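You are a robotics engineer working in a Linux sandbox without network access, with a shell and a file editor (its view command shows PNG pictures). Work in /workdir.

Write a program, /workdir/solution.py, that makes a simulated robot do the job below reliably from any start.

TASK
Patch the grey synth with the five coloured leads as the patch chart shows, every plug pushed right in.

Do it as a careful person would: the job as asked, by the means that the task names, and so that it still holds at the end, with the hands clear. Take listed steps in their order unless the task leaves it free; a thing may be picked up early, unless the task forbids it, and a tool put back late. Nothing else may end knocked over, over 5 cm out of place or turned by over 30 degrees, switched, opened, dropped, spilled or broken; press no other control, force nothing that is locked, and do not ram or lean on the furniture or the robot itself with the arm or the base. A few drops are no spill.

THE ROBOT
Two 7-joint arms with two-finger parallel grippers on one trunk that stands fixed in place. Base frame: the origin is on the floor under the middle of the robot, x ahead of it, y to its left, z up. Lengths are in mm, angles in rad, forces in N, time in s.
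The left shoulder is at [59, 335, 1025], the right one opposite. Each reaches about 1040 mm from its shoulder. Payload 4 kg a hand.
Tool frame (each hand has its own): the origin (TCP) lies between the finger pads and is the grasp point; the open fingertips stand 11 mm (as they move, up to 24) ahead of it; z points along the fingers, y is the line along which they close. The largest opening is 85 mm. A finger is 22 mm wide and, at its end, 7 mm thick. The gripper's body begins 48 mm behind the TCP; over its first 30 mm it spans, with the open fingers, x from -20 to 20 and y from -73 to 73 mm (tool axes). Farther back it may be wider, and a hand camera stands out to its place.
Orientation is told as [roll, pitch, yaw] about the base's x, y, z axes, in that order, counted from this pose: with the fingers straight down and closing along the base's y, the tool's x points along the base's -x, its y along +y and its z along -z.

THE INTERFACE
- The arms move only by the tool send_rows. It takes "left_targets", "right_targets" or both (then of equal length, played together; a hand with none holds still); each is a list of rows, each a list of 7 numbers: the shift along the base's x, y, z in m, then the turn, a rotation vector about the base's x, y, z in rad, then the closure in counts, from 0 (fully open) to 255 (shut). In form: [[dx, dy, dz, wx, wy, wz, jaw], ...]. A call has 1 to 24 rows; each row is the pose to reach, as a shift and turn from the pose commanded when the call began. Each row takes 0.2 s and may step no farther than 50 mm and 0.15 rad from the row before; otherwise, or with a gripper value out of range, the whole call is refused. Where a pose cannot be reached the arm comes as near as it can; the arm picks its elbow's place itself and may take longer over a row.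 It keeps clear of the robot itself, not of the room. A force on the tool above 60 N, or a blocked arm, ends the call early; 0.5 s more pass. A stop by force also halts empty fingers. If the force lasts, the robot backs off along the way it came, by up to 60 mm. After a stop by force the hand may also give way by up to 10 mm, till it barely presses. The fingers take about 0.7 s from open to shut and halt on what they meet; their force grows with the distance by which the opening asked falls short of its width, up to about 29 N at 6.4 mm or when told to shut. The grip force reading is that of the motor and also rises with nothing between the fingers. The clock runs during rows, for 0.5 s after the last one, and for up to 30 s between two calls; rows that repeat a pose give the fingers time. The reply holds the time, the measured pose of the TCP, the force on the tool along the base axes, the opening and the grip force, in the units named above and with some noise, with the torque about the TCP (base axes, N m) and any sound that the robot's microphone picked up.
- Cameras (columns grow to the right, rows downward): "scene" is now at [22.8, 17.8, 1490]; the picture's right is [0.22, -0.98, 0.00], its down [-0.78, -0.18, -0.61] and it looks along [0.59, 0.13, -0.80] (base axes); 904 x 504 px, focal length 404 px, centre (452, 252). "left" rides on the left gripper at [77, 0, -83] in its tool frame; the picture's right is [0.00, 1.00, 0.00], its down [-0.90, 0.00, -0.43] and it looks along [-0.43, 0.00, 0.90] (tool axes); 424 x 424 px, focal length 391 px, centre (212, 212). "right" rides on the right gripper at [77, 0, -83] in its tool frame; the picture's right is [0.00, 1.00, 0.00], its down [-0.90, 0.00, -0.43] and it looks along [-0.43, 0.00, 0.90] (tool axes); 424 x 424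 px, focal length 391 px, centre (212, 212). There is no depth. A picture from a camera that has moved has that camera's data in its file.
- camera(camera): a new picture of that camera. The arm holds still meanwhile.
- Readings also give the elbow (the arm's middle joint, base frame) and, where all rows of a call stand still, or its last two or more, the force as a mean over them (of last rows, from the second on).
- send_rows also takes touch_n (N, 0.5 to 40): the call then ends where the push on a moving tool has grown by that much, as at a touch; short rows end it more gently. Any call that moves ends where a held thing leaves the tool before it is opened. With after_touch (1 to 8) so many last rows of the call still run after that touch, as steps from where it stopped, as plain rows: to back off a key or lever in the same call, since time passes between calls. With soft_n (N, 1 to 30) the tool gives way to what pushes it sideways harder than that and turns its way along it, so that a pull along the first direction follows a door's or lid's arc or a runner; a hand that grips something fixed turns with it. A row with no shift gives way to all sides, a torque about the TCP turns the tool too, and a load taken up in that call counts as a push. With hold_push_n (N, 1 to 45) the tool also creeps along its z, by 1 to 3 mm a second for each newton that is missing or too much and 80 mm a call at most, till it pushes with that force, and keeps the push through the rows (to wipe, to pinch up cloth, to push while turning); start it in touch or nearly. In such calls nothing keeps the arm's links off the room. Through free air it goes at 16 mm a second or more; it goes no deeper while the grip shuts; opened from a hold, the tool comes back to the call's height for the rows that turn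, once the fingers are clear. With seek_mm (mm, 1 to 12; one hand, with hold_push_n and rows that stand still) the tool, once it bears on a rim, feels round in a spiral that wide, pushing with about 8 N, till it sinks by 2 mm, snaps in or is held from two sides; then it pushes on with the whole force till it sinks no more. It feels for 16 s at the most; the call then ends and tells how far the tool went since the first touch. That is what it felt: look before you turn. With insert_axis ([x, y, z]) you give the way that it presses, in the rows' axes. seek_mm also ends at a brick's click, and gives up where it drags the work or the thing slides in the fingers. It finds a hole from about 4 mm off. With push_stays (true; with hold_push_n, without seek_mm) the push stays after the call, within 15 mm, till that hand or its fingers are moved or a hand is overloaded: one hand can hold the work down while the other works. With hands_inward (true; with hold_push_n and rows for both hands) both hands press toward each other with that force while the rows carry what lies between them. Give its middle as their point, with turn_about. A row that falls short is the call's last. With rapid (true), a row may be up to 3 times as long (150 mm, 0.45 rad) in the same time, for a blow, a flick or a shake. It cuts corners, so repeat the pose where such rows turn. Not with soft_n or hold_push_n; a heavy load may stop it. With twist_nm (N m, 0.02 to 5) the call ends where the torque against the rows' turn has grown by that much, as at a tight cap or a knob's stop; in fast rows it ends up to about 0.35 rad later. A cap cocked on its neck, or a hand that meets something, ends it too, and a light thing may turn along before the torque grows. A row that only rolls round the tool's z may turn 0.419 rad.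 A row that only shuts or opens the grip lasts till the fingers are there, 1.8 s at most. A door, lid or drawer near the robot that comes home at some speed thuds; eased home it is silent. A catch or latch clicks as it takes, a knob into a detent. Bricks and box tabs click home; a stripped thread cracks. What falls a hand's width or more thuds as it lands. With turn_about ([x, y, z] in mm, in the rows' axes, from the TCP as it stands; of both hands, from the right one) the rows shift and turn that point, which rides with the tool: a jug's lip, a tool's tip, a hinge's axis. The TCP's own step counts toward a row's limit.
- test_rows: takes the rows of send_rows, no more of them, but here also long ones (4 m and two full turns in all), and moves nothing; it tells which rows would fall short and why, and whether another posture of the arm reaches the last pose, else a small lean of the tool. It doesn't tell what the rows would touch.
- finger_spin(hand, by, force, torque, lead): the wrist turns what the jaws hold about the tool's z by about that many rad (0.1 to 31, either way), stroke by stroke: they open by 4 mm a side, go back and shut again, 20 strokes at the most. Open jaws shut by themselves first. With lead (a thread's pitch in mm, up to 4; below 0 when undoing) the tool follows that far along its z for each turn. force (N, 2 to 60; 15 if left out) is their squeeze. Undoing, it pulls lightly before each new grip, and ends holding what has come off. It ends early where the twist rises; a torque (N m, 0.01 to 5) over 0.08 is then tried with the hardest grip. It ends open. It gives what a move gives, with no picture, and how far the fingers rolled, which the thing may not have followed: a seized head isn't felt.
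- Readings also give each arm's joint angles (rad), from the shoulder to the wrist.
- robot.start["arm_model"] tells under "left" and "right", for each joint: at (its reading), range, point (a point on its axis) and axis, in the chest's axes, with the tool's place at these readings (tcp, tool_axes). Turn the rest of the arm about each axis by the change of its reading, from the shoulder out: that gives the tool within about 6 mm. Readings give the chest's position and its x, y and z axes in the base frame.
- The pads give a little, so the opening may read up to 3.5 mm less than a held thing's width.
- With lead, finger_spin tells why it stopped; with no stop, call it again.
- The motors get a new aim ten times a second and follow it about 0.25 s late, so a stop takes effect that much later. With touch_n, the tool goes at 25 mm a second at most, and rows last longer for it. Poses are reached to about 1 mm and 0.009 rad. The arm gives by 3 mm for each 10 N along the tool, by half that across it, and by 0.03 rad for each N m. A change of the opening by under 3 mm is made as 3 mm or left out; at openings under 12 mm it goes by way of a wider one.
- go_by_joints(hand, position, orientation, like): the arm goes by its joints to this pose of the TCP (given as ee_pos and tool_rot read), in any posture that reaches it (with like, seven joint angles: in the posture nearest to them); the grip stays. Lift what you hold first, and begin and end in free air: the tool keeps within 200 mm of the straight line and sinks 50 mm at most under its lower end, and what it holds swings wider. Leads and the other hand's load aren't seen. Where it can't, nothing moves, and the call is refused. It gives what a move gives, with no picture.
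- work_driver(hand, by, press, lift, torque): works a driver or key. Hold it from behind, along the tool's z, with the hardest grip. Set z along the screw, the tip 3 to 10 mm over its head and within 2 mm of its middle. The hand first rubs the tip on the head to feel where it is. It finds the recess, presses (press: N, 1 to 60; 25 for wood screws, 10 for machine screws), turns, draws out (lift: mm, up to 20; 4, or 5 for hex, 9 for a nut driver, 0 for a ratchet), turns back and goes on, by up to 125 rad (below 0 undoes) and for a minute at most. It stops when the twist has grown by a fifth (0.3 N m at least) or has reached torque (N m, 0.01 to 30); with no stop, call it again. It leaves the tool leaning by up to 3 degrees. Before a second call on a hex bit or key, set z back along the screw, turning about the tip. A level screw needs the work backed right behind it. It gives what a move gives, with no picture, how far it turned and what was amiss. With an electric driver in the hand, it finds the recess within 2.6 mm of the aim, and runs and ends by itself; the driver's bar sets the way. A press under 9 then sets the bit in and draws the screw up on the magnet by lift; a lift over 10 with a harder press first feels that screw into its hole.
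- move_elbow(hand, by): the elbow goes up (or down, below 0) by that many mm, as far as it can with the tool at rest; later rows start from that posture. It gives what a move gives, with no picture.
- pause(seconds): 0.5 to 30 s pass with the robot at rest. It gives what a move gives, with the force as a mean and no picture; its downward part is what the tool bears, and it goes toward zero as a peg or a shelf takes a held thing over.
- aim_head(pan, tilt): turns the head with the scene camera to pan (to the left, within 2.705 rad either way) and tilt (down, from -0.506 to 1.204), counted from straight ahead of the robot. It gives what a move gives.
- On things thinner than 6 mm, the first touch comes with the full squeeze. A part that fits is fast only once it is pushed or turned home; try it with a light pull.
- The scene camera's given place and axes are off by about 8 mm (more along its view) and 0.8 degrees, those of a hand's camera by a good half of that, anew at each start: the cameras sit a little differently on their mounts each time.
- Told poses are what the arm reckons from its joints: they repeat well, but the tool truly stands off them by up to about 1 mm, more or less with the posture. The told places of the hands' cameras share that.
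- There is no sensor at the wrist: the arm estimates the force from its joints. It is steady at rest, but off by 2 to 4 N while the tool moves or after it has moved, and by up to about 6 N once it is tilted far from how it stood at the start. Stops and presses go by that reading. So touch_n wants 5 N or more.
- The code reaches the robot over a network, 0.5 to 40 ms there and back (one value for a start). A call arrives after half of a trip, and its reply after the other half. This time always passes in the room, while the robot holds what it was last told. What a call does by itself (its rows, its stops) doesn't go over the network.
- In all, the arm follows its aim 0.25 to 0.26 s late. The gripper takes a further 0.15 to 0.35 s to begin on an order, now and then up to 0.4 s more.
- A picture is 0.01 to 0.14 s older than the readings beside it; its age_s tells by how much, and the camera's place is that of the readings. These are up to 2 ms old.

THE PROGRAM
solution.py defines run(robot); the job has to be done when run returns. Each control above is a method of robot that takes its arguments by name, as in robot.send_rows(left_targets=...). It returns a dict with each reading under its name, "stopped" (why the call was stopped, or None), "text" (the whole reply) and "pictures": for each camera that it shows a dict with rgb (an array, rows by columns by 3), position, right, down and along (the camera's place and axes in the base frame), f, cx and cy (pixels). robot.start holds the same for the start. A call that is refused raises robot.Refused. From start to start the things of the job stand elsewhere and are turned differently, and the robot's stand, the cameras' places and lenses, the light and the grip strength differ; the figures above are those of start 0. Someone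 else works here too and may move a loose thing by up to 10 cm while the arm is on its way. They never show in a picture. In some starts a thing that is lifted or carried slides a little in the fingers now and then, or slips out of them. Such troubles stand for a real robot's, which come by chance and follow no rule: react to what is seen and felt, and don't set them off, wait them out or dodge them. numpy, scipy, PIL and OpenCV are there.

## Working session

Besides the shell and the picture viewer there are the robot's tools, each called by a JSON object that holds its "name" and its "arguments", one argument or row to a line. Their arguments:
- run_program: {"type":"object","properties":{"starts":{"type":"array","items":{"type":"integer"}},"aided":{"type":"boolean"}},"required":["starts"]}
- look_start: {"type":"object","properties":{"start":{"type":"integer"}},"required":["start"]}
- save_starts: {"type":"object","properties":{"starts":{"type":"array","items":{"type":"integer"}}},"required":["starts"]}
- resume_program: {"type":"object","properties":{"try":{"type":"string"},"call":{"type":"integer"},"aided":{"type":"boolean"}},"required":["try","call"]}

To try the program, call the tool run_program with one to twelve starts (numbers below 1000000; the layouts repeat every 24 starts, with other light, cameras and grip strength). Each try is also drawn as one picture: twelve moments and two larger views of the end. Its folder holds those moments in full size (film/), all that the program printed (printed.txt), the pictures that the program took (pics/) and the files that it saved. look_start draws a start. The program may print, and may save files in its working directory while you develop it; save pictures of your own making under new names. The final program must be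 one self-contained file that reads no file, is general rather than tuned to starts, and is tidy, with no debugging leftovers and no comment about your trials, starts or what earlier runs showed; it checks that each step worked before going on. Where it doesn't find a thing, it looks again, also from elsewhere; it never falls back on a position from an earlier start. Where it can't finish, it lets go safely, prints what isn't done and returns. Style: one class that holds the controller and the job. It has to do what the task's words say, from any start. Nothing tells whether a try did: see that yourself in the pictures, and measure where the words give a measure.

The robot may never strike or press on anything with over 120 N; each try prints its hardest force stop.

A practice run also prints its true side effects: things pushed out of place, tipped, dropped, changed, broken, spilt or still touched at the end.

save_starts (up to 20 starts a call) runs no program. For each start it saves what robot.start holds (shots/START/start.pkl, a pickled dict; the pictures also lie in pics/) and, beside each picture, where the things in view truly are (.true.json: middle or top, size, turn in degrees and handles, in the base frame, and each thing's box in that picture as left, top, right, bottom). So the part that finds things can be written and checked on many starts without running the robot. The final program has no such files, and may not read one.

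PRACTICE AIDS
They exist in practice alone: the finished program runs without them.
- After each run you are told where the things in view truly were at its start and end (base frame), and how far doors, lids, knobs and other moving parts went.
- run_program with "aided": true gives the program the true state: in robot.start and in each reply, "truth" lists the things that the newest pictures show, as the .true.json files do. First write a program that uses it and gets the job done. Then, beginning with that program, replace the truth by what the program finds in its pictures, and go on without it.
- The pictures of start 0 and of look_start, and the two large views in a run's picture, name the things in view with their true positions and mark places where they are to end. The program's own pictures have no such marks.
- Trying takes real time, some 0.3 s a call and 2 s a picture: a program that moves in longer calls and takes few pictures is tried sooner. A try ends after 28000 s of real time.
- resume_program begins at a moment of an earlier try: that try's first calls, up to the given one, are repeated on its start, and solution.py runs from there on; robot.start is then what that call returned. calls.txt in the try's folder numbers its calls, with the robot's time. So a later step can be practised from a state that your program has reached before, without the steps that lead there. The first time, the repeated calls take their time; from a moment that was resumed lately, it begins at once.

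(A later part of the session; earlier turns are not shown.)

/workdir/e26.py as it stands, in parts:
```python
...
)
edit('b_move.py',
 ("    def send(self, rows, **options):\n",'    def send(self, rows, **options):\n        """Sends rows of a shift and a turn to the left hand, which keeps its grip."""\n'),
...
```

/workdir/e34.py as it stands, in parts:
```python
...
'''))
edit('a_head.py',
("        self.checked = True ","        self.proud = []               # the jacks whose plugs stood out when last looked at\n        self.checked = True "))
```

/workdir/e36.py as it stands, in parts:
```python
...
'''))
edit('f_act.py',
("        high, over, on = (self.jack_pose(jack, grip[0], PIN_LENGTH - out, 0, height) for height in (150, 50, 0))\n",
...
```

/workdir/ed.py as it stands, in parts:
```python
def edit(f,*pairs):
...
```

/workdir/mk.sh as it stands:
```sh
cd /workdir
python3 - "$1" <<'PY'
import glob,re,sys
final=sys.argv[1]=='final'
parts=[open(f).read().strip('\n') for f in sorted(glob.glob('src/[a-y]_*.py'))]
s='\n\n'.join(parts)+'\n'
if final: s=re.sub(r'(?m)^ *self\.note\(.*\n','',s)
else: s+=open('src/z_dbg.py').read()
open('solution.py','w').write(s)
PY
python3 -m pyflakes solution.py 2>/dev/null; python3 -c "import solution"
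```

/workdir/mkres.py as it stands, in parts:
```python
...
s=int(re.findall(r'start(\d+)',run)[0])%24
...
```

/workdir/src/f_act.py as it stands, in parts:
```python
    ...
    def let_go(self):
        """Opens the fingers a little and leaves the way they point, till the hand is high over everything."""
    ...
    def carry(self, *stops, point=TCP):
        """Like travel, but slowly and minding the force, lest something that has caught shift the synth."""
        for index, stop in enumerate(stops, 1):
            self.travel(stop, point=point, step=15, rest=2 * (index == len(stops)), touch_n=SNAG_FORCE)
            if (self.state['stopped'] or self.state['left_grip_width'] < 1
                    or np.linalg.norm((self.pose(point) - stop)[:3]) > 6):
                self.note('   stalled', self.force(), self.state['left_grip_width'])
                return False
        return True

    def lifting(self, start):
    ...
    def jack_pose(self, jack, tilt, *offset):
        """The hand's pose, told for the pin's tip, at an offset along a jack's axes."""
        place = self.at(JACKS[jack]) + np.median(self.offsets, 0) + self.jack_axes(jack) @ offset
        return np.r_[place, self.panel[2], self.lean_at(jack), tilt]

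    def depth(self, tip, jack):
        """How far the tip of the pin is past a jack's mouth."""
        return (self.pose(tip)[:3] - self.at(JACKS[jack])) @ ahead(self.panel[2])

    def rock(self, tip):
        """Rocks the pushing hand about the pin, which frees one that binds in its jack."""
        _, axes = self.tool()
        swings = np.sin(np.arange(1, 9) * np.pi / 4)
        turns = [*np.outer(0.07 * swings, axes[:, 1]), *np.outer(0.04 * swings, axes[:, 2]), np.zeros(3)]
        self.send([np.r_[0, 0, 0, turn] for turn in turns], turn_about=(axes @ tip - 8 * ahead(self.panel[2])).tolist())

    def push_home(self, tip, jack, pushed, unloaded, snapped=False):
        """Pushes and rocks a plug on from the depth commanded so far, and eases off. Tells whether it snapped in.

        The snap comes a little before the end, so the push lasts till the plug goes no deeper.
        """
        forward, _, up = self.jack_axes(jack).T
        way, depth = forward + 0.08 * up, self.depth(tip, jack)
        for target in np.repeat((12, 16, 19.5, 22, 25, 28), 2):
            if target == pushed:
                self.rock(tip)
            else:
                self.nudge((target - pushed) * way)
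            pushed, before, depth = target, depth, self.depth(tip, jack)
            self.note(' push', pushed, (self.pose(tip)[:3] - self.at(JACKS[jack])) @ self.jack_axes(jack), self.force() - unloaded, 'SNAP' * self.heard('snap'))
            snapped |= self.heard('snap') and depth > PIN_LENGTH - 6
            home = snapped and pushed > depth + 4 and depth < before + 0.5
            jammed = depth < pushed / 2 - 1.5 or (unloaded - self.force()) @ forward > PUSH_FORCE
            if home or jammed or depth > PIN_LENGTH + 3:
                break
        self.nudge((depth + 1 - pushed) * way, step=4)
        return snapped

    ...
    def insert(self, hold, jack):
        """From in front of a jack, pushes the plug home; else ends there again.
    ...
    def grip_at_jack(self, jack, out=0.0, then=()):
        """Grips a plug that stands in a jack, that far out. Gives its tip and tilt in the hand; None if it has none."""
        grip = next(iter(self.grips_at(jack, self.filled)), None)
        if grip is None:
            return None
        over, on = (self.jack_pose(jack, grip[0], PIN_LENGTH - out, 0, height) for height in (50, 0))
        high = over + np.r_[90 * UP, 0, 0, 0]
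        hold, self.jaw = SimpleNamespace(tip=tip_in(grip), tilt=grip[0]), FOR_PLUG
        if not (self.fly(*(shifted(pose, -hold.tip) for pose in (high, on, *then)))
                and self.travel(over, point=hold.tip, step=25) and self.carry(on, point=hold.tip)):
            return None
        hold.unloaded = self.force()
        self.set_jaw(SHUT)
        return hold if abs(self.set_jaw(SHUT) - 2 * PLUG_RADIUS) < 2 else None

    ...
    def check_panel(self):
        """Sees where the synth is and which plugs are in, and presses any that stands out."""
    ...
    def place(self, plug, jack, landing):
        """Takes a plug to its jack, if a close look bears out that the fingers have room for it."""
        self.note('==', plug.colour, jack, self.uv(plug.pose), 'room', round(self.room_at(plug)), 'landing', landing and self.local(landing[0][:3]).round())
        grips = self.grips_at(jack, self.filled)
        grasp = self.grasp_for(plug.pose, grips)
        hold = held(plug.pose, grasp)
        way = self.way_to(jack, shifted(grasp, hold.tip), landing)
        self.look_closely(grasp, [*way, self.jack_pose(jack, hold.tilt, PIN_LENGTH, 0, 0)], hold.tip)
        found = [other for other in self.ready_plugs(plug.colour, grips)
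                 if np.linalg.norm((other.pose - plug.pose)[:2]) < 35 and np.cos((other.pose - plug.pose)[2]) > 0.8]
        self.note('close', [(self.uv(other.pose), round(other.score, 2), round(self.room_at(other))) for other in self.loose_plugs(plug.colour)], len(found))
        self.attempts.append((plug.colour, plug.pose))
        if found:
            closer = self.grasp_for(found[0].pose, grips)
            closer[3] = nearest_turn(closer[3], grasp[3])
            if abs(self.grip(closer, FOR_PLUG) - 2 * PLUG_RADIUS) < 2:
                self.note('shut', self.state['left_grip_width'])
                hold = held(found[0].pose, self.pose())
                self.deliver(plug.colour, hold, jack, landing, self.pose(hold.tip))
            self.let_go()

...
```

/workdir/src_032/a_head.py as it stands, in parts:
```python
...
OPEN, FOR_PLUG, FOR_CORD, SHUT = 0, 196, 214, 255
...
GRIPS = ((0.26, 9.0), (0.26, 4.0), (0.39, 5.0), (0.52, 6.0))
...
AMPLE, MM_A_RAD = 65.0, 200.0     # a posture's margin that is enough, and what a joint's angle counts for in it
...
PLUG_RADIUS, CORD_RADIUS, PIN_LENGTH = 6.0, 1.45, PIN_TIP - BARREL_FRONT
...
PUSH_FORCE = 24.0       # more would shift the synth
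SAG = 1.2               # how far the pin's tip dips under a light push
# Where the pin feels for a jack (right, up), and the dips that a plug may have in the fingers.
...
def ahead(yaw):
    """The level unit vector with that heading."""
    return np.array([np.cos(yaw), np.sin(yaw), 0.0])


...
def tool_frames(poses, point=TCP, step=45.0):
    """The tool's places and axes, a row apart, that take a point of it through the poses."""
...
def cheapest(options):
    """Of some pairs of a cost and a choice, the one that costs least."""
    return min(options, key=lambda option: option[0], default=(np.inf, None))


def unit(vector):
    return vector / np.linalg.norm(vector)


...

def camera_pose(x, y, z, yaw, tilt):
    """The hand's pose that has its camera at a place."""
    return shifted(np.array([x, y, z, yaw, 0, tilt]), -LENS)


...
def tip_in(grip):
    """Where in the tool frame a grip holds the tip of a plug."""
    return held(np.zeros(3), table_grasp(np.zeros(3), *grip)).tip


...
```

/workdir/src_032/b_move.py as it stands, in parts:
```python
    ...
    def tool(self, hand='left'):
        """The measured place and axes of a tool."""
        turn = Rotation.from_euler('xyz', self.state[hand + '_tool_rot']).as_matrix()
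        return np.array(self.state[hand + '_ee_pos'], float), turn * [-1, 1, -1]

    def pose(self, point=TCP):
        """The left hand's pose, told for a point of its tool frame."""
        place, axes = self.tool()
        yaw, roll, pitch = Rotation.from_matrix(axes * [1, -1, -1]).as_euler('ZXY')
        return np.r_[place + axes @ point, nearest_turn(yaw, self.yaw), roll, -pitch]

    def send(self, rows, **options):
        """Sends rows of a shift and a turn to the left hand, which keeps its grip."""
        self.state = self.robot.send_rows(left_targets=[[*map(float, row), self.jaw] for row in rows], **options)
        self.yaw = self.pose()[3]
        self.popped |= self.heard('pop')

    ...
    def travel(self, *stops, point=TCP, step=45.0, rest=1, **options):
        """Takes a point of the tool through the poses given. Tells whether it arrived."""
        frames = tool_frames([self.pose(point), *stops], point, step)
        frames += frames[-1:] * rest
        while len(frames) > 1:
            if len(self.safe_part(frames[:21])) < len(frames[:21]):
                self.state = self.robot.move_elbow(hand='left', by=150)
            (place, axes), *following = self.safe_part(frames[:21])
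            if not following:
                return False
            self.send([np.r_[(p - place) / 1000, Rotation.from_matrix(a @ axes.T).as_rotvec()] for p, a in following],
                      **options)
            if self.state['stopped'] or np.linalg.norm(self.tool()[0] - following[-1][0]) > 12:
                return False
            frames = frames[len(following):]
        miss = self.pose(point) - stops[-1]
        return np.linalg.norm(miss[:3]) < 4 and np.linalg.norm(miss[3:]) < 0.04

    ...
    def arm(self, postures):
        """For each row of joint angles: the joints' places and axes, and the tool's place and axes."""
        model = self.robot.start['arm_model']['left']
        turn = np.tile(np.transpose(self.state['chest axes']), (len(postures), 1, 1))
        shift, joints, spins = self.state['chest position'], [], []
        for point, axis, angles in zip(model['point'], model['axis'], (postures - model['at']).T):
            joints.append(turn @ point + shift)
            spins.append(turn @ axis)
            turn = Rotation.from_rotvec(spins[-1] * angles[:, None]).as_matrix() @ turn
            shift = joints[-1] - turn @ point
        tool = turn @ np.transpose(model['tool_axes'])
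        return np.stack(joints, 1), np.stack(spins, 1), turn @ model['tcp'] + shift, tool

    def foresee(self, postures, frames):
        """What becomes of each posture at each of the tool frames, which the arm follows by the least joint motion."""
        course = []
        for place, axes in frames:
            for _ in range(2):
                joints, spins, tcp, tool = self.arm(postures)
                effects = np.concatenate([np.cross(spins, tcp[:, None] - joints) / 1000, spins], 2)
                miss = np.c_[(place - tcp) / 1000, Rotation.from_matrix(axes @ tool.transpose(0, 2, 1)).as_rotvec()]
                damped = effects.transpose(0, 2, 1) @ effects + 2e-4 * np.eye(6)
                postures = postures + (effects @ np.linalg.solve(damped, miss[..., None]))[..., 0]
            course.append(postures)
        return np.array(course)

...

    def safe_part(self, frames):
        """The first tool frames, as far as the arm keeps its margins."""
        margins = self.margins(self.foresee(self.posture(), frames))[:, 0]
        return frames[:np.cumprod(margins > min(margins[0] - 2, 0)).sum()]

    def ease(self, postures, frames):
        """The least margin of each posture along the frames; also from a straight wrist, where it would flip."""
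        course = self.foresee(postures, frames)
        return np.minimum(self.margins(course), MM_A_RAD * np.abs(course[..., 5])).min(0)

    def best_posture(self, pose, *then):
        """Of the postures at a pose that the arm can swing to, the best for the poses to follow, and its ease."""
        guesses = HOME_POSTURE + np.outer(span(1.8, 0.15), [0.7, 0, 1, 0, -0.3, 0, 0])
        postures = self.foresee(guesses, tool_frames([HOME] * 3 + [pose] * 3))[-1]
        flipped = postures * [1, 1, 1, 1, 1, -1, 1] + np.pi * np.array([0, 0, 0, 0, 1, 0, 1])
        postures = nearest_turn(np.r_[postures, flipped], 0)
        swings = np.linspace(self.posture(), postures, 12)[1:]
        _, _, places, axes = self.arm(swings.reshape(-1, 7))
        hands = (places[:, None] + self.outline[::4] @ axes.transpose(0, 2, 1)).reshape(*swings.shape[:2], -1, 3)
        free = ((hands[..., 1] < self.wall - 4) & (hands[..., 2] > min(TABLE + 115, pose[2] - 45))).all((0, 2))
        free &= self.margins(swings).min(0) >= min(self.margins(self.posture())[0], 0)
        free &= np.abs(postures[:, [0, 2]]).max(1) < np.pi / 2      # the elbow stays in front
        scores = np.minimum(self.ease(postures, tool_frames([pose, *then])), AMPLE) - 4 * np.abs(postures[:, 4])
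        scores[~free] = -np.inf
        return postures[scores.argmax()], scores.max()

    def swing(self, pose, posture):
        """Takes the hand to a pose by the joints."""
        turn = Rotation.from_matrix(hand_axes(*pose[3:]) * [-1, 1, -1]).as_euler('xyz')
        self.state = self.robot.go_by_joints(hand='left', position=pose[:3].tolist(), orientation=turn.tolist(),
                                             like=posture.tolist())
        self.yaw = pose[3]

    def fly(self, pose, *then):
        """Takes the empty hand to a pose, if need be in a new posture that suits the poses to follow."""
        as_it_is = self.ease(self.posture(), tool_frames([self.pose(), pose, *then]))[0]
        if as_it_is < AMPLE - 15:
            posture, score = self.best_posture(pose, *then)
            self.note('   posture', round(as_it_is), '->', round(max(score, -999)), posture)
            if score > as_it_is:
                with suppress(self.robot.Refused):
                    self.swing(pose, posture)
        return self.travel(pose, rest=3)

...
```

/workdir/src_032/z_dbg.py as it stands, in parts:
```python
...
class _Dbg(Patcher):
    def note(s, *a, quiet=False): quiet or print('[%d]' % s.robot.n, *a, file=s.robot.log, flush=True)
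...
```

```bash
cd /workdir && cp -r src src_033 && cat > /tmp/e1.py <<'EOF'
from ed import edit
edit('b_move.py',
("""            if len(self.safe_part(frames[:21])) < len(frames[:21]):
                self.state = self.robot.move_elbow(hand='left', by=150)
""", """            self.shift_elbow(frames[:21], 10)
"""),
("""the joints' places and axes, and the tool's place and axes.""", """the joints' places, how they move the tool, and the tool's place and axes."""),
("""        tool = turn @ np.transpose(model['tool_axes'])
        return np.stack(joints, 1), np.stack(spins, 1), turn @ model['tcp'] + shift, tool
""", """        joints, spins, tcp = np.stack(joints, 1), np.stack(spins, 1), turn @ model['tcp'] + shift
        effects = np.concatenate([np.cross(spins, tcp[:, None] - joints) / 1000, spins], 2)
        return joints, effects, tcp, turn @ np.transpose(model['tool_axes'])
"""),
("""                joints, spins, tcp, tool = self.arm(postures)
                effects = np.concatenate([np.cross(spins, tcp[:, None] - joints) / 1000, spins], 2)
""", """                _, effects, tcp, tool = self.arm(postures)
"""),
("""    def safe_part(self, frames):
        \"\"\"The first tool frames, as far as the arm keeps its margins.\"\"\"
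        margins = self.margins(self.foresee(self.posture(), frames))[:, 0]
        return frames[:np.cumprod(margins > min(margins[0] - 2, 0)).sum()]
""", """    def safe(self, postures):
        \"\"\"Whether each posture has a margin, or at least about as much as the present one.\"\"\"
        return self.margins(postures) > min(self.margins(self.posture())[0] - 4, 0)

    def safe_part(self, frames):
        \"\"\"The first tool frames, as far as the arm keeps its margins.\"\"\"
        return frames[:1 + np.cumprod(self.safe(self.foresee(self.posture(), frames[1:]))).sum()]
"""),
("""        free &= self.margins(swings).min(0) >= min(self.margins(self.posture())[0], 0)
        free &= np.abs(postures[:, [0, 2]]).max(1) < np.pi / 2      # the elbow stays in front
""", """        free &= self.safe(swings).all(0) & elbow_in_front(postures)
"""),
("""    def fly(self, pose, *then):""", """    def shift_elbow(self, frames, enough):
        \"\"\"Unless the arm has enough ease for the tool frames, moves the elbow to gain it, with the tool at rest.\"\"\"
        if self.ease(self.posture(), frames)[0] > enough:
            return
        pose, idle = self.pose(), np.linalg.svd(self.arm(self.posture())[1][0])[0][:, -1]
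        options = []
        for step in (idle, -idle):
            way = self.posture()
            while len(way) < 10 and self.safe(way).all() and (len(way) == 1 or elbow_in_front(way[-1])):
                options.append((2 * len(way) - min(self.ease(way[-1:], frames)[0], AMPLE), way[1:]))
                way = np.r_[way, self.foresee(way[-1:] + 0.25 * unit(step), frames[:1])[0]]
                step = way[-1] - way[-2]
        self.note('   elbow', round(options[0][0]), '->', round(cheapest(options)[0]), len(cheapest(options)[1]))
        with suppress(self.robot.Refused):
            for posture in cheapest(options)[1]:
                self.swing(pose, posture)

    def fly(self, pose, *then):"""),
)
edit('a_head.py',
("""def camera_pose(""", """def elbow_in_front(postures):
    return np.abs(postures[..., [0, 2]]).max(-1) < np.pi / 2


def camera_pose("""),
("""SAG = 1.2 """, """ROCK = 0.07             # by how much the hand tilts to and fro while it pushes
SAG = 1.2 """))
edit('f_act.py',
("""    def depth(self, tip, jack):""", """    def pushing(self, jack, tilt):
        \"\"\"The poses, told for the pin's tip, between which the hand rocks a plug home.\"\"\"
        return [self.jack_pose(jack, tilt + rock, PIN_LENGTH, 0, 0) for rock in (-ROCK, ROCK)]

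    def depth(self, tip, jack):"""),
("""        _, axes = self.tool()
        swings = np.sin(np.arange(1, 9) * np.pi / 4)
        turns = [*np.outer(0.07 * swings, axes[:, 1]), *np.outer(0.04 * swings, axes[:, 2]), np.zeros(3)]
        self.send([np.r_[0, 0, 0, turn] for turn in turns], turn_about=(axes @ tip - 8 * ahead(self.panel[2])).tolist())
""", """        place, axes = self.tool()
        swings = ROCK * np.sin(np.arange(1, 9) * np.pi / 4)
        turns = np.r_[np.outer(swings, axes[:, 1]), np.outer(0.57 * swings, axes[:, 2]), np.zeros((1, 3))]
        frames = [(place, turn @ axes) for turn in Rotation.from_rotvec(turns).as_matrix()]
        self.note('', (n := (~self.safe(self.foresee(self.posture(), frames))).sum()), 'ROCK CUT', quiet=not n)
        self.send(np.c_[0 * turns, turns * self.safe(self.foresee(self.posture(), frames))],
                  turn_about=(axes @ tip - 8 * ahead(self.panel[2])).tolist())
"""),
("""            home = snapped and""", """            if self.state['stopped']:
                return snapped
            home = snapped and"""),
("""                return False
            entered = (self.carry(over,""", """                return False
            self.shift_elbow(tool_frames([self.pose(hold.tip), over, *self.pushing(jack, hold.tilt)], hold.tip), 40)
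            entered = (self.carry(over,"""),
("""for pose in (high, on, *then)))""", """for pose in (high, *self.pushing(jack, hold.tilt), *then)))"""),
("""[*way, self.jack_pose(jack, hold.tilt, PIN_LENGTH, 0, 0)], hold.tip)""", """way + self.pushing(jack, hold.tilt), hold.tip)"""),
)
EOF
PYTHONPATH=/workdir python3 /tmp/e1.py && sh mk.sh && cat > /tmp/body.py <<'EOF'
s.jaw = SHUT
hold = SimpleNamespace(tip=tip_in(GRIPS[0]), tilt=0.27)
t = s.state['time_s']
s.note('insert', s.insert(hold, 9), s.state['left_elbow'])
s.filled[9] = 'red'
s.let_go()
s.check_panel()
EOF
python3 mkres.py 033_start150376 418 /tmp/body.py; sed -n 410,420p runs/033_start150376/calls.txt | cut -c1-150
```

```text
410 857.0 s send_rows
411 861.0 s send_rows
412 872.6 s send_rows
413 873.7 s send_rows
414 876.5 s send_rows
415 879.4 s send_rows
416 884.9 s send_rows
417 891.6 s send_rows
418 891.6 s camera
419 893.4 s move_elbow
420 895.5 s send_rows
```

{"name": "resume_program", "arguments": {
  "try": "033_start150376",
  "call": 418
}}

```text
start 150376: the program ran to its end; ended at 943 s after 29 calls; force stops 0; side effects: none; picture: runs/035_start150376/film.png
truly, at the start (base frame, mm): green patch lead middle [573.0, 386.0, 733.0]; green plug middle [666.0, 375.0, 736.0], turned -109.0 degrees; green plug middle [652.0, 335.0, 736.0], turned -109.0 degrees; red patch lead middle [462.0, 271.0, 733.0]; red plug middle [553.0, 245.0, 736.0], turned -119.0 degrees; red plug middle [532.0, 209.0, 736.0], turned -119.0 degrees; white patch lead middle [438.0, 120.0, 733.0]; white plug middle [530.0, 136.0, 736.0], turned -93.0 degrees; white plug middle [529.0, 94.0, 736.0], turned -93.0 degrees; yellow patch lead middle [561.0, -124.0, 733.0]; yellow plug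 middle [627.0, -57.0, 736.0], turned -58.0 degrees; yellow plug middle [650.0, -93.0, 736.0], turned -58.0 degrees; blue patch lead middle [467.0, -146.0, 733.0]; blue plug middle [531.0, -78.0, 736.0], turned -56.0 degrees; blue plug middle [554.0, -113.0, 736.0], turned -57.0 degrees; patch synth middle [659.0, 145.0, 780.0], turned -89.0 degrees
truly, at the end (base frame, mm): green patch lead middle [513.0, 98.0, 762.0]; green plug middle [598.0, 134.0, 767.0], turned -89.0 degrees; green plug middle [600.0, 77.0, 802.0], turned -88.0 degrees; red patch lead middle [478.0, 207.0, 754.0]; red plug middle [463.0, 323.0, 736.0], turned 177.0 degrees; white patch lead middle [514.0, 32.0, 764.0]; white plug middle [601.0, 39.0, 802.0], turned -89.0 degrees; white plug middle [601.0, 20.0, 767.0], turned -88.0 degrees; yellow patch lead middle [511.0, 182.0, 783.0]; yellow plug middle [595.0, 247.0, 767.0], turned -88.0 degrees; yellow plug middle [598.0, 115.0, 802.0], turned -89.0 degrees; blue patch lead middle [513.0, 121.0, 771.0]; blue plug middle [599.0, 96.0, 767.0], turned -89.0 degrees; patch synth middle [659.0, 145.0, 780.0], turned -89.0 degrees; lamp arm middle [559.0, -237.0, 759.0], turned -100.0 degrees; model head middle [461.0, -255.0, 740.0], turned -60.0 degrees
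filled 9 time 942.8 attempts 0
```

```bash
cd /workdir && cat runs/035_start150376/log.txt | cut -c1-220; tail -32 runs/035_start150376/calls.txt | head -8
```

```text
[1]    follow [-0.02  0.11 -0.06] [0.14 0.06 0.09 0.17]
[1]    elbow 44 -> -53 3
[10]  probe 0.0 0.0 0.27 [ 4.66 -0.11  0.11] [-4.   1.4  0.8] roll -0.52
[11]  push 12.0 [ 8.69 -0.14 -0.1 ] [-6.7  2.   0.8] 
[12]  push 12.0 [ 9.67 -0.13 -0.27] [-5.   0.8 -0.9] 
[13]  push 16.0 [10.14 -0.01 -0.46] [-9.4  1.4  1. ] 
[14]  push 16.0 [13.52 -0.18 -0.54] [-3.8  2.1 -1. ] SNAP
[15]  push 19.5 [15.05 -0.17 -0.46] [-7.4  2.5 -1.2] 
[16]  push 19.5 [15.47 -0.1  -0.52] [-6.9  1.4 -1. ] 
[17] insert True [359.1, 337.0, 1320.9]
[20]    posture 7 -> 19 [ 0.06  0.58 -0.33  2.42 -0.68 -0.61  0.4 ]
[23]    posture 21 -> 33 [ 0.55  0.65 -0.2   2.34 -0.94 -0.77  0.28]
[26]    posture 36 -> 59 [ 0.79  0.73 -0.21  2.04 -1.38 -0.76  0.59]
[29]    follow [0.21 0.11 0.02] [0.2  0.18 0.29 0.13 0.46 0.44 0.6 ]
[29] inspect w13:-0.2 w6:-0.8 g10:0.2 g5:-0.8 b11:0.0 b3:-0.5 y7:0.0 y4:-0.2 r9:0.0
[29] end 942.8 real 60 elbow -175 9
416 884.9 s send_rows
417 891.6 s send_rows
418 891.6 s camera
419 891.6 s camera
420 892.9 s go_by_joints
421 894.1 s go_by_joints
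422 895.2 s go_by_joints
423 898.2 s send_rows
```

```bash
cd /workdir && sh mk.sh && python3 -c "
print([(s,s%24) for s in (200008,200032,200012,200016,200017,200018,200019,200020,200021,200022,200023,200024)])"
```

```text
[(200008, 16), (200032, 16), (200012, 20), (200016, 0), (200017, 1), (200018, 2), (200019, 3), (200020, 4), (200021, 5), (200022, 6), (200023, 7), (200024, 8)]
```

{"name": "run_program", "arguments": {
  "starts": [200008,200032,200012,200016,200017,200018,200019,200020,200021,200022,200023,200024]
}}

```text
start 200008: the program ran to its end; ended at 942 s after 463 calls; force stops 0; side effects: none; picture: runs/036_start200008/film.png
truly, at the start (base frame, mm): green patch lead middle [573.0, 385.0, 733.0]; green plug middle [666.0, 374.0, 736.0], turned -109.0 degrees; green plug middle [653.0, 335.0, 736.0], turned -109.0 degrees; red patch lead middle [462.0, 271.0, 733.0]; red plug middle [553.0, 245.0, 736.0], turned -119.0 degrees; red plug middle [532.0, 208.0, 736.0], turned -119.0 degrees; white patch lead middle [438.0, 120.0, 733.0]; white plug middle [530.0, 136.0, 736.0], turned -93.0 degrees; white plug middle [529.0, 94.0, 736.0], turned -93.0 degrees; yellow patch lead middle [561.0, -124.0, 733.0]; yellow plug middle [627.0, -58.0, 736.0], turned -58.0 degrees; yellow plug middle [650.0, -93.0, 736.0], turned -58.0 degrees; blue patch lead middle [467.0, -146.0, 733.0]; blue plug middle [531.0, -78.0, 736.0], turned -56.0 degrees; blue plug middle [554.0, -113.0, 736.0], turned -57.0 degrees; black piano key middle [477.0, -696.0, 744.0], turned -93.0 degrees
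truly, at the end (base frame, mm): green patch lead middle [513.0, 98.0, 761.0]; green plug middle [598.0, 133.0, 767.0], turned -89.0 degrees; green plug middle [600.0, 76.0, 802.0], turned -88.0 degrees; red patch lead middle [514.0, 223.0, 787.0]; red plug middle [597.0, 171.0, 767.0], turned -89.0 degrees; red plug middle [595.0, 266.0, 802.0], turned -87.0 degrees; white patch lead middle [515.0, 25.0, 773.0]; white plug middle [601.0, 19.0, 767.0], turned -89.0 degrees; white plug middle [600.0, 38.0, 802.0], turned 91.0 degrees; yellow patch lead middle [510.0, 180.0, 781.0]; yellow plug middle [594.0, 247.0, 767.0], turned -89.0 degrees; yellow plug middle [598.0, 114.0, 802.0], turned -89.0 degrees; blue patch lead middle [513.0, 121.0, 770.0]; blue plug middle [599.0, 95.0, 767.0], turned -89.0 degrees; blue plug middle [598.0, 152.0, 802.0], turned -88.0 degrees; model hip block middle [465.0, -360.0, 742.0], turned -78.0 degrees
filled 10 time 942.0 attempts 11

start 200032: the program ran to its end; ended at 951 s after 452 calls; force stops 0; side effects: none; picture: runs/036_start200032/film.png
truly, at the start (base frame, mm): green patch lead middle [573.0, 385.0, 733.0]; green plug middle [666.0, 374.0, 736.0], turned -109.0 degrees; green plug middle [653.0, 335.0, 736.0], turned -109.0 degrees; red patch lead middle [462.0, 271.0, 733.0]; red plug middle [553.0, 245.0, 736.0], turned -119.0 degrees; red plug middle [532.0, 208.0, 736.0], turned -119.0 degrees; white patch lead middle [438.0, 120.0, 733.0]; white plug middle [530.0, 136.0, 736.0], turned -93.0 degrees; white plug middle [529.0, 94.0, 736.0], turned -93.0 degrees; yellow patch lead middle [561.0, -124.0, 733.0]; yellow plug middle [627.0, -58.0, 736.0], turned -58.0 degrees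; yellow plug middle [650.0, -93.0, 736.0], turned -58.0 degrees; blue patch lead middle [467.0, -146.0, 733.0]; blue plug middle [531.0, -78.0, 736.0], turned -56.0 degrees; blue plug middle [554.0, -113.0, 736.0], turned -57.0 degrees; patch synth middle [659.0, 144.0, 780.0], turned -89.0 degrees
truly, at the end (base frame, mm): green patch lead middle [513.0, 97.0, 762.0]; green plug middle [598.0, 133.0, 767.0], turned -89.0 degrees; green plug middle [600.0, 76.0, 802.0], turned -88.0 degrees; red patch lead middle [511.0, 223.0, 787.0]; red plug middle [597.0, 171.0, 767.0], turned -89.0 degrees; red plug middle [595.0, 266.0, 802.0], turned 91.0 degrees; white patch lead middle [514.0, 32.0, 764.0]; white plug middle [601.0, 38.0, 802.0], turned -89.0 degrees; white plug middle [601.0, 19.0, 767.0], turned -88.0 degrees; yellow patch lead middle [513.0, 173.0, 783.0]; yellow plug middle [599.0, 114.0, 802.0], turned 91.0 degrees; yellow plug middle [595.0, 247.0, 767.0], turned -88.0 degrees; blue patch lead middle [513.0, 120.0, 771.0]; blue plug middle [599.0, 95.0, 767.0], turned -89.0 degrees; blue plug middle [598.0, 152.0, 802.0], turned -88.0 degrees; model hip block middle [465.0, -360.0, 742.0], turned -78.0 degrees
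filled 10 time 951.0 attempts 11

start 200012: the program ran to its end; ended at 1274 s after 628 calls; force stops 0; side effects: none; picture: runs/036_start200012/film.png
truly, at the start (base frame, mm): green patch lead middle [514.0, 380.0, 733.0]; green plug middle [607.0, 371.0, 736.0], turned -108.0 degrees; green plug middle [594.0, 331.0, 736.0], turned -108.0 degrees; red patch lead middle [558.0, 203.0, 734.0]; red plug middle [639.0, 252.0, 736.0], turned -72.0 degrees; red plug middle [651.0, 211.0, 736.0], turned -70.0 degrees; white patch lead middle [569.0, 195.0, 735.0]; white plug middle [658.0, 160.0, 736.0], turned -121.0 degrees; white plug middle [629.0, 126.0, 736.0], turned -127.0 degrees; yellow patch lead middle [468.0, -17.0, 733.0]; yellow plug middle [527.0, 56.0, 736.0], turned -52.0 degrees; yellow plug middle [553.0, 23.0, 736.0], turned -52.0 degrees; blue patch lead middle [566.0, -62.0, 733.0]; blue plug middle [648.0, -15.0, 736.0], turned -74.0 degrees; blue plug middle [660.0, -56.0, 736.0], turned -74.0 degrees; black piano key middle [527.0, -696.0, 744.0], turned -93.0 degrees
truly, at the end (base frame, mm): green patch lead middle [614.0, 107.0, 762.0]; green plug middle [699.0, 146.0, 767.0], turned -88.0 degrees; green plug middle [701.0, 89.0, 802.0], turned -88.0 degrees; red patch lead middle [631.0, 252.0, 793.0]; red plug middle [695.0, 279.0, 802.0], turned -89.0 degrees; red plug middle [697.0, 184.0, 767.0], turned 91.0 degrees; white patch lead middle [620.0, 32.0, 805.0]; white plug middle [702.0, 32.0, 767.0], turned -88.0 degrees; white plug middle [701.0, 51.0, 802.0], turned -88.0 degrees; yellow patch lead middle [616.0, 186.0, 763.0]; yellow plug middle [695.0, 260.0, 767.0], turned -88.0 degrees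; yellow plug middle [699.0, 127.0, 802.0], turned -89.0 degrees; blue patch lead middle [614.0, 135.0, 760.0]; blue plug middle [698.0, 165.0, 802.0], turned -88.0 degrees; blue plug middle [700.0, 108.0, 767.0], turned -88.0 degrees; model hip block middle [515.0, -360.0, 742.0], turned -78.0 degrees
filled 10 time 1274.2 attempts 13

start 200016: the program ran to its end; ended at 896 s after 427 calls; force stops 0; side effects: none; picture: runs/036_start200016/film.png
truly, at the start (base frame, mm): green patch lead middle [604.0, 402.0, 733.0]; green plug middle [698.0, 408.0, 736.0], turned -99.0 degrees; green plug middle [692.0, 366.0, 736.0], turned -99.0 degrees; red patch lead middle [557.0, 262.0, 733.0]; red plug middle [629.0, 322.0, 736.0], turned -63.0 degrees; red plug middle [648.0, 284.0, 736.0], turned -63.0 degrees; white patch lead middle [522.0, 154.0, 733.0]; white plug middle [616.0, 149.0, 736.0], turned -105.0 degrees; white plug middle [605.0, 109.0, 736.0], turned -105.0 degrees; yellow patch lead middle [470.0, 30.0, 733.0]; yellow plug middle [562.0, 52.0, 736.0], turned -90.0 degrees; yellow plug middle [562.0, 10.0, 736.0], turned -90.0 degrees; blue patch lead middle [518.0, -37.0, 733.0]; blue plug middle [609.0, -62.0, 736.0], turned -119.0 degrees; blue plug middle [589.0, -99.0, 736.0], turned -119.0 degrees; model head middle [511.0, -255.0, 740.0], turned -60.0 degrees
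truly, at the end (base frame, mm): green patch lead middle [580.0, 28.0, 764.0]; green plug middle [665.0, 63.0, 767.0], turned -87.0 degrees; green plug middle [668.0, 6.0, 802.0], turned -87.0 degrees; red patch lead middle [576.0, 150.0, 789.0]; red plug middle [663.0, 101.0, 767.0], turned -88.0 degrees; red plug middle [659.0, 196.0, 802.0], turned 92.0 degrees; white patch lead middle [584.0, -48.0, 774.0]; white plug middle [671.0, -51.0, 767.0], turned -87.0 degrees; white plug middle [670.0, -32.0, 802.0], turned 93.0 degrees; yellow patch lead middle [578.0, 105.0, 772.0]; yellow plug middle [660.0, 177.0, 767.0], turned -87.0 degrees; yellow plug middle [666.0, 44.0, 802.0], turned -88.0 degrees; blue patch lead middle [579.0, 47.0, 766.0]; blue plug middle [667.0, 25.0, 767.0], turned 93.0 degrees; blue plug middle [664.0, 82.0, 802.0], turned -87.0 degrees; model hip block middle [515.0, -360.0, 742.0], turned -78.0 degrees
filled 10 time 895.9 attempts 11

start 200017: the program ran to its end; ended at 912 s after 438 calls; force stops 0; side effects: none; picture: runs/036_start200017/film.png
truly, at the start (base frame, mm): green patch lead middle [603.0, 371.0, 733.0]; green plug middle [693.0, 398.0, 736.0], turned -85.0 degrees; green plug middle [696.0, 356.0, 736.0], turned -85.0 degrees; red patch lead middle [508.0, 251.0, 733.0]; red plug middle [602.0, 258.0, 736.0], turned -99.0 degrees; red plug middle [595.0, 216.0, 736.0], turned -99.0 degrees; white patch lead middle [515.0, 157.0, 733.0]; white plug middle [605.0, 129.0, 736.0], turned -120.0 degrees; white plug middle [584.0, 93.0, 736.0], turned -120.0 degrees; yellow patch lead middle [488.0, 25.0, 733.0]; yellow plug middle [579.0, 51.0, 736.0], turned -87.0 degrees; yellow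 plug middle [581.0, 9.0, 736.0], turned -87.0 degrees; blue patch lead middle [483.0, -102.0, 733.0]; blue plug middle [576.0, -87.0, 736.0], turned -94.0 degrees; blue plug middle [573.0, -129.0, 736.0], turned -94.0 degrees; model head middle [511.0, -256.0, 740.0], turned -60.0 degrees
truly, at the end (base frame, mm): green patch lead middle [557.0, 29.0, 783.0]; green plug middle [646.0, 11.0, 802.0], turned 93.0 degrees; green plug middle [642.0, 68.0, 767.0], turned -86.0 degrees; red patch lead middle [564.0, 117.0, 790.0]; red plug middle [639.0, 106.0, 767.0], turned -88.0 degrees; red plug middle [634.0, 200.0, 802.0], turned 93.0 degrees; white patch lead middle [563.0, -35.0, 763.0]; white plug middle [648.0, -27.0, 802.0], turned -87.0 degrees; white plug middle [649.0, -46.0, 767.0], turned -87.0 degrees; yellow patch lead middle [555.0, 107.0, 781.0]; yellow plug middle [643.0, 49.0, 802.0], turned 93.0 degrees; yellow plug middle [635.0, 181.0, 767.0], turned -86.0 degrees; blue patch lead middle [555.0, 46.0, 770.0]; blue plug middle [644.0, 30.0, 767.0], turned 93.0 degrees; blue plug middle [641.0, 86.0, 802.0], turned -86.0 degrees; model hip block middle [515.0, -360.0, 742.0], turned -78.0 degrees
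filled 10 time 911.8 attempts 12

start 200018: the program ran to its end; ended at 1103 s after 551 calls; force stops 0; side effects: none; picture: runs/036_start200018/film.png
truly, at the start (base frame, mm): green patch lead middle [613.0, 293.0, 733.0]; green plug middle [703.0, 319.0, 736.0], turned -86.0 degrees; green plug middle [706.0, 277.0, 736.0], turned -86.0 degrees; red patch lead middle [463.0, 219.0, 733.0]; red plug middle [557.0, 223.0, 736.0], turned -101.0 degrees; red plug middle [549.0, 181.0, 736.0], turned -101.0 degrees; white patch lead middle [490.0, 142.0, 733.0]; white plug middle [583.0, 137.0, 736.0], turned -106.0 degrees; white plug middle [572.0, 96.0, 736.0], turned -106.0 degrees; yellow patch lead middle [488.0, 61.0, 733.0]; yellow plug middle [581.0, 46.0, 736.0], turned -112.0 degrees; yellow plug middle [565.0, 7.0, 736.0], turned -112.0 degrees; blue patch lead middle [504.0, -106.0, 733.0]; blue plug middle [590.0, -68.0, 736.0], turned -79.0 degrees; blue plug middle [598.0, -109.0, 736.0], turned -79.0 degrees; model head middle [511.0, -256.0, 740.0], turned -60.0 degrees
truly, at the end (base frame, mm): green patch lead middle [611.0, -2.0, 765.0]; green plug middle [697.0, -7.0, 802.0], turned -76.0 degrees; green plug middle [683.0, 48.0, 767.0], turned -75.0 degrees; red patch lead middle [580.0, 116.0, 789.0]; red plug middle [674.0, 85.0, 767.0], turned -76.0 degrees; red plug middle [650.0, 177.0, 802.0], turned 104.0 degrees; white patch lead middle [623.0, -69.0, 765.0]; white plug middle [706.0, -44.0, 802.0], turned -76.0 degrees; white plug middle [711.0, -62.0, 767.0], turned -76.0 degrees; yellow patch lead middle [591.0, 69.0, 785.0]; yellow plug middle [688.0, 30.0, 802.0], turned 104.0 degrees;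 yellow plug middle [655.0, 159.0, 767.0], turned -76.0 degrees; blue patch lead middle [601.0, 23.0, 760.0]; blue plug middle [678.0, 67.0, 802.0], turned -76.0 degrees; blue plug middle [692.0, 12.0, 767.0], turned -75.0 degrees; model hip block middle [515.0, -360.0, 742.0], turned -78.0 degrees
filled 10 time 1103.2 attempts 17

start 200019: the program ran to its end; ended at 915 s after 439 calls; force stops 0; side effects: none; picture: runs/036_start200019/film.png
truly, at the start (base frame, mm): green patch lead middle [431.0, 274.0, 733.0]; green plug middle [506.0, 328.0, 736.0], turned -65.0 degrees; green plug middle [524.0, 294.0, 736.0], turned -69.0 degrees; red patch lead middle [456.0, 208.0, 733.0]; red plug middle [548.0, 228.0, 736.0], turned -87.0 degrees; red plug middle [548.0, 187.0, 736.0], turned -93.0 degrees; white patch lead middle [460.0, 137.0, 733.0]; white plug middle [551.0, 156.0, 736.0], turned -91.0 degrees; white plug middle [551.0, 114.0, 736.0], turned -91.0 degrees; yellow patch lead middle [434.0, 47.0, 733.0]; yellow plug middle [525.0, 71.0, 736.0], turned -88.0 degrees; yellow plug middle [527.0, 29.0, 736.0], turned -88.0 degrees; blue patch lead middle [436.0, -50.0, 733.0]; blue plug middle [524.0, -17.0, 736.0], turned -83.0 degrees; blue plug middle [530.0, -59.0, 736.0], turned -83.0 degrees; model head middle [461.0, -255.0, 740.0], turned -60.0 degrees
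truly, at the end (base frame, mm): green patch lead middle [517.0, 81.0, 782.0]; green plug middle [599.0, 44.0, 802.0], turned 81.0 degrees; green plug middle [608.0, 100.0, 767.0], turned -99.0 degrees; red patch lead middle [536.0, 198.0, 766.0]; red plug middle [628.0, 232.0, 802.0], turned -99.0 degrees; red plug middle [613.0, 138.0, 767.0], turned -99.0 degrees; white patch lead middle [506.0, 8.0, 776.0]; white plug middle [590.0, -12.0, 767.0], turned -99.0 degrees; white plug middle [593.0, 7.0, 802.0], turned 81.0 degrees; yellow patch lead middle [533.0, 157.0, 765.0]; yellow plug middle [625.0, 213.0, 767.0], turned -99.0 degrees; yellow plug middle [605.0, 82.0, 802.0], turned -99.0 degrees; blue patch lead middle [523.0, 111.0, 761.0]; blue plug middle [610.0, 119.0, 802.0], turned -99.0 degrees; blue plug middle [602.0, 63.0, 767.0], turned -99.0 degrees; model hip block middle [465.0, -360.0, 742.0], turned -78.0 degrees
filled 10 time 914.9 attempts 11

start 200020: the program ran to its end; ended at 893 s after 423 calls; force stops 0; side effects: none; picture: runs/036_start200020/film.png
truly, at the start (base frame, mm): green patch lead middle [448.0, 282.0, 733.0]; green plug middle [538.0, 311.0, 736.0], turned -85.0 degrees; green plug middle [541.0, 269.0, 736.0], turned -85.0 degrees; red patch lead middle [410.0, 223.0, 733.0]; red plug middle [504.0, 231.0, 736.0], turned -98.0 degrees; red plug middle [498.0, 190.0, 736.0], turned -98.0 degrees; white patch lead middle [412.0, 153.0, 733.0]; white plug middle [505.0, 150.0, 736.0], turned -104.0 degrees; white plug middle [495.0, 110.0, 736.0], turned -104.0 degrees; yellow patch lead middle [571.0, -113.0, 733.0]; yellow plug middle [653.0, -67.0, 736.0], turned -74.0 degrees;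 yellow plug middle [665.0, -108.0, 736.0], turned -74.0 degrees; blue patch lead middle [454.0, -96.0, 733.0]; blue plug middle [545.0, -72.0, 736.0], turned -89.0 degrees; blue plug middle [546.0, -114.0, 736.0], turned -89.0 degrees; model head middle [461.0, -255.0, 740.0], turned -60.0 degrees
truly, at the end (base frame, mm): green patch lead middle [572.0, 98.0, 764.0]; green plug middle [661.0, 122.0, 767.0], turned -94.0 degrees; green plug middle [657.0, 65.0, 802.0], turned -94.0 degrees; red patch lead middle [583.0, 218.0, 789.0]; red plug middle [663.0, 160.0, 767.0], turned -94.0 degrees; red plug middle [670.0, 254.0, 802.0], turned 86.0 degrees; white patch lead middle [568.0, 30.0, 764.0]; white plug middle [654.0, 27.0, 802.0], turned -94.0 degrees; white plug middle [653.0, 8.0, 767.0], turned -94.0 degrees; yellow patch lead middle [579.0, 179.0, 779.0]; yellow plug middle [659.0, 103.0, 802.0], turned -94.0 degrees; yellow plug middle [669.0, 236.0, 767.0], turned 86.0 degrees; blue patch lead middle [574.0, 126.0, 763.0]; blue plug middle [661.0, 141.0, 802.0], turned -95.0 degrees; blue plug middle [658.0, 84.0, 767.0], turned -94.0 degrees; model hip block middle [465.0, -360.0, 742.0], turned -78.0 degrees
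filled 10 time 892.8 attempts 11

start 200021: the program ran to its end; ended at 864 s after 401 calls; force stops 0; side effects: none; picture: runs/036_start200021/film.png
truly, at the start (base frame, mm): green patch lead middle [474.0, 345.0, 733.0]; green plug middle [567.0, 353.0, 736.0], turned -98.0 degrees; green plug middle [561.0, 311.0, 736.0], turned -98.0 degrees; red patch lead middle [533.0, 206.0, 733.0]; red plug middle [624.0, 228.0, 736.0], turned -86.0 degrees; red plug middle [626.0, 192.0, 736.0], turned -90.0 degrees; white patch lead middle [515.0, 143.0, 733.0]; white plug middle [608.0, 129.0, 736.0], turned -108.0 degrees; white plug middle [593.0, 92.0, 736.0], turned -112.0 degrees; yellow patch lead middle [501.0, 26.0, 733.0]; yellow plug middle [594.0, 40.0, 736.0], turned -94.0 degrees; yellow plug middle [591.0, -2.0, 736.0], turned -94.0 degrees; blue patch lead middle [583.0, -127.0, 733.0]; blue plug middle [672.0, -96.0, 736.0], turned -84.0 degrees; blue plug middle [676.0, -138.0, 736.0], turned -84.0 degrees; model head middle [511.0, -255.0, 740.0], turned -60.0 degrees
truly, at the end (base frame, mm): green patch lead middle [613.0, 117.0, 765.0]; green plug middle [705.0, 136.0, 767.0], turned -100.0 degrees; green plug middle [695.0, 80.0, 802.0], turned -100.0 degrees; red patch lead middle [635.0, 232.0, 768.0]; red plug middle [728.0, 267.0, 802.0], turned -100.0 degrees; white patch lead middle [602.0, 46.0, 766.0]; white plug middle [685.0, 24.0, 767.0], turned -100.0 degrees; white plug middle [689.0, 42.0, 802.0], turned -100.0 degrees; yellow patch lead middle [630.0, 187.0, 769.0]; yellow plug middle [725.0, 248.0, 767.0], turned -100.0 degrees; yellow plug middle [702.0, 117.0, 802.0], turned -100.0 degrees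; blue patch lead middle [622.0, 151.0, 781.0]; blue plug middle [698.0, 99.0, 767.0], turned -100.0 degrees; blue plug middle [708.0, 155.0, 802.0], turned 80.0 degrees; model hip block middle [515.0, -360.0, 742.0], turned -78.0 degrees; model head middle [511.0, -255.0, 740.0], turned -60.0 degrees
filled 10 time 863.7 attempts 10

start 200022: the program ran to its end; ended at 905 s after 427 calls; force stops 0; side effects: none; picture: runs/036_start200022/film.png
truly, at the start (base frame, mm): green patch lead middle [517.0, 470.0, 733.0]; green plug middle [606.0, 439.0, 736.0], turned -122.0 degrees; green plug middle [583.0, 403.0, 736.0], turned -122.0 degrees; red patch lead middle [460.0, 318.0, 733.0]; red plug middle [553.0, 306.0, 736.0], turned -111.0 degrees; red plug middle [538.0, 266.0, 736.0], turned -111.0 degrees; white patch lead middle [462.0, 134.0, 733.0]; white plug middle [545.0, 176.0, 736.0], turned -76.0 degrees; white plug middle [556.0, 135.0, 736.0], turned -76.0 degrees; yellow patch lead middle [440.0, 48.0, 733.0]; yellow plug middle [527.0, 86.0, 736.0], turned -79.0 degrees; yellow plug middle [534.0, 45.0, 736.0], turned -79.0 degrees; blue patch lead middle [556.0, -84.0, 733.0]; blue plug middle [649.0, -71.0, 736.0], turned -95.0 degrees; blue plug middle [645.0, -112.0, 736.0], turned -95.0 degrees; model head middle [461.0, -206.0, 740.0], turned -60.0 degrees
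truly, at the end (base frame, mm): green patch lead middle [516.0, 92.0, 784.0]; green plug middle [600.0, 62.0, 802.0], turned 86.0 degrees; green plug middle [604.0, 119.0, 767.0], turned -94.0 degrees; red patch lead middle [528.0, 215.0, 791.0]; red plug middle [607.0, 157.0, 767.0], turned -94.0 degrees; red plug middle [614.0, 252.0, 802.0], turned 86.0 degrees; white patch lead middle [511.0, 18.0, 775.0]; white plug middle [596.0, 5.0, 767.0], turned -94.0 degrees; white plug middle [598.0, 24.0, 802.0], turned 86.0 degrees; yellow patch lead middle [524.0, 171.0, 769.0]; yellow plug middle [612.0, 233.0, 767.0], turned -94.0 degrees; yellow plug middle [603.0, 100.0, 802.0], turned -94.0 degrees; blue patch lead middle [518.0, 114.0, 764.0]; blue plug middle [602.0, 81.0, 767.0], turned 86.0 degrees; blue plug middle [606.0, 138.0, 802.0], turned -94.0 degrees; model hip block middle [465.0, -310.0, 742.0], turned -78.0 degrees
filled 10 time 905.3 attempts 11

start 200023: the program ran to its end; ended at 960 s after 455 calls; force stops 0; side effects: none; picture: runs/036_start200023/film.png
truly, at the start (base frame, mm): green patch lead middle [603.0, 352.0, 733.0]; green plug middle [690.0, 387.0, 736.0], turned -81.0 degrees; green plug middle [697.0, 345.0, 736.0], turned -81.0 degrees; red patch lead middle [501.0, 248.0, 733.0]; red plug middle [595.0, 249.0, 736.0], turned -102.0 degrees; red plug middle [586.0, 208.0, 736.0], turned -102.0 degrees; white patch lead middle [502.0, 134.0, 733.0]; white plug middle [595.0, 126.0, 736.0], turned -107.0 degrees; white plug middle [583.0, 86.0, 736.0], turned -107.0 degrees; yellow patch lead middle [454.0, 39.0, 733.0]; yellow plug middle [548.0, 44.0, 736.0], turned -100.0 degrees; yellow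 plug middle [541.0, 2.0, 736.0], turned -100.0 degrees; blue patch lead middle [595.0, -146.0, 733.0]; blue plug middle [666.0, -84.0, 736.0], turned -62.0 degrees; blue plug middle [685.0, -122.0, 736.0], turned -62.0 degrees; model head middle [511.0, -255.0, 740.0], turned -60.0 degrees
truly, at the end (base frame, mm): green patch lead middle [560.0, 96.0, 764.0]; green plug middle [647.0, 124.0, 767.0], turned -91.0 degrees; green plug middle [646.0, 67.0, 802.0], turned -91.0 degrees; red patch lead middle [564.0, 217.0, 789.0]; red plug middle [648.0, 162.0, 767.0], turned -91.0 degrees; red plug middle [650.0, 257.0, 802.0], turned 89.0 degrees; white patch lead middle [559.0, 28.0, 764.0]; white plug middle [645.0, 29.0, 802.0], turned -91.0 degrees; white plug middle [645.0, 10.0, 767.0], turned -91.0 degrees; yellow patch lead middle [564.0, 168.0, 784.0]; yellow plug middle [647.0, 105.0, 802.0], turned 89.0 degrees; yellow plug middle [649.0, 238.0, 767.0], turned -91.0 degrees; blue patch lead middle [560.0, 123.0, 764.0]; blue plug middle [648.0, 143.0, 802.0], turned -91.0 degrees; blue plug middle [647.0, 86.0, 767.0], turned -91.0 degrees; model hip block middle [515.0, -360.0, 742.0], turned -78.0 degrees
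filled 10 time 960.3 attempts 12

start 200024: the program ran to its end; ended at 1001 s after 481 calls; force stops 0; side effects: none; picture: runs/036_start200024/film.png
truly, at the start (base frame, mm): green patch lead middle [596.0, 414.0, 733.0]; green plug middle [687.0, 392.0, 736.0], turned -116.0 degrees; green plug middle [668.0, 354.0, 736.0], turned -116.0 degrees; red patch lead middle [494.0, 269.0, 733.0]; red plug middle [585.0, 295.0, 736.0], turned -87.0 degrees; red plug middle [585.0, 253.0, 736.0], turned -84.0 degrees; white patch lead middle [461.0, 183.0, 733.0]; white plug middle [551.0, 188.0, 736.0], turned -95.0 degrees; white plug middle [553.0, 174.0, 736.0], turned -87.0 degrees; yellow patch lead middle [509.0, 97.0, 736.0]; yellow plug middle [593.0, 111.0, 737.0], turned 108.0 degrees; yellow plug middle [602.0, 85.0, 736.0], turned 77.0 degrees; blue patch lead middle [517.0, 24.0, 733.0]; blue plug middle [616.0, 3.0, 736.0], turned -110.0 degrees; blue plug middle [586.0, -26.0, 736.0], turned -106.0 degrees; model head middle [511.0, -205.0, 740.0], turned -60.0 degrees
truly, at the end (base frame, mm): green patch lead middle [595.0, 132.0, 784.0]; green plug middle [674.0, 90.0, 802.0], turned 77.0 degrees; green plug middle [687.0, 145.0, 767.0], turned -103.0 degrees; red patch lead middle [626.0, 253.0, 789.0]; red plug middle [696.0, 182.0, 767.0], turned -103.0 degrees; red plug middle [717.0, 275.0, 802.0], turned 77.0 degrees; white patch lead middle [581.0, 56.0, 771.0]; white plug middle [662.0, 34.0, 767.0], turned -103.0 degrees; white plug middle [666.0, 53.0, 802.0], turned 77.0 degrees; yellow patch lead middle [616.0, 209.0, 773.0]; yellow plug middle [683.0, 127.0, 802.0], turned 77.0 degrees; yellow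 plug middle [713.0, 256.0, 767.0], turned 77.0 degrees; blue patch lead middle [599.0, 153.0, 768.0]; blue plug middle [679.0, 108.0, 767.0], turned 77.0 degrees; blue plug middle [691.0, 164.0, 802.0], turned -103.0 degrees; model hip block middle [515.0, -310.0, 742.0], turned -78.0 degrees
filled 10 time 1000.8 attempts 14
```

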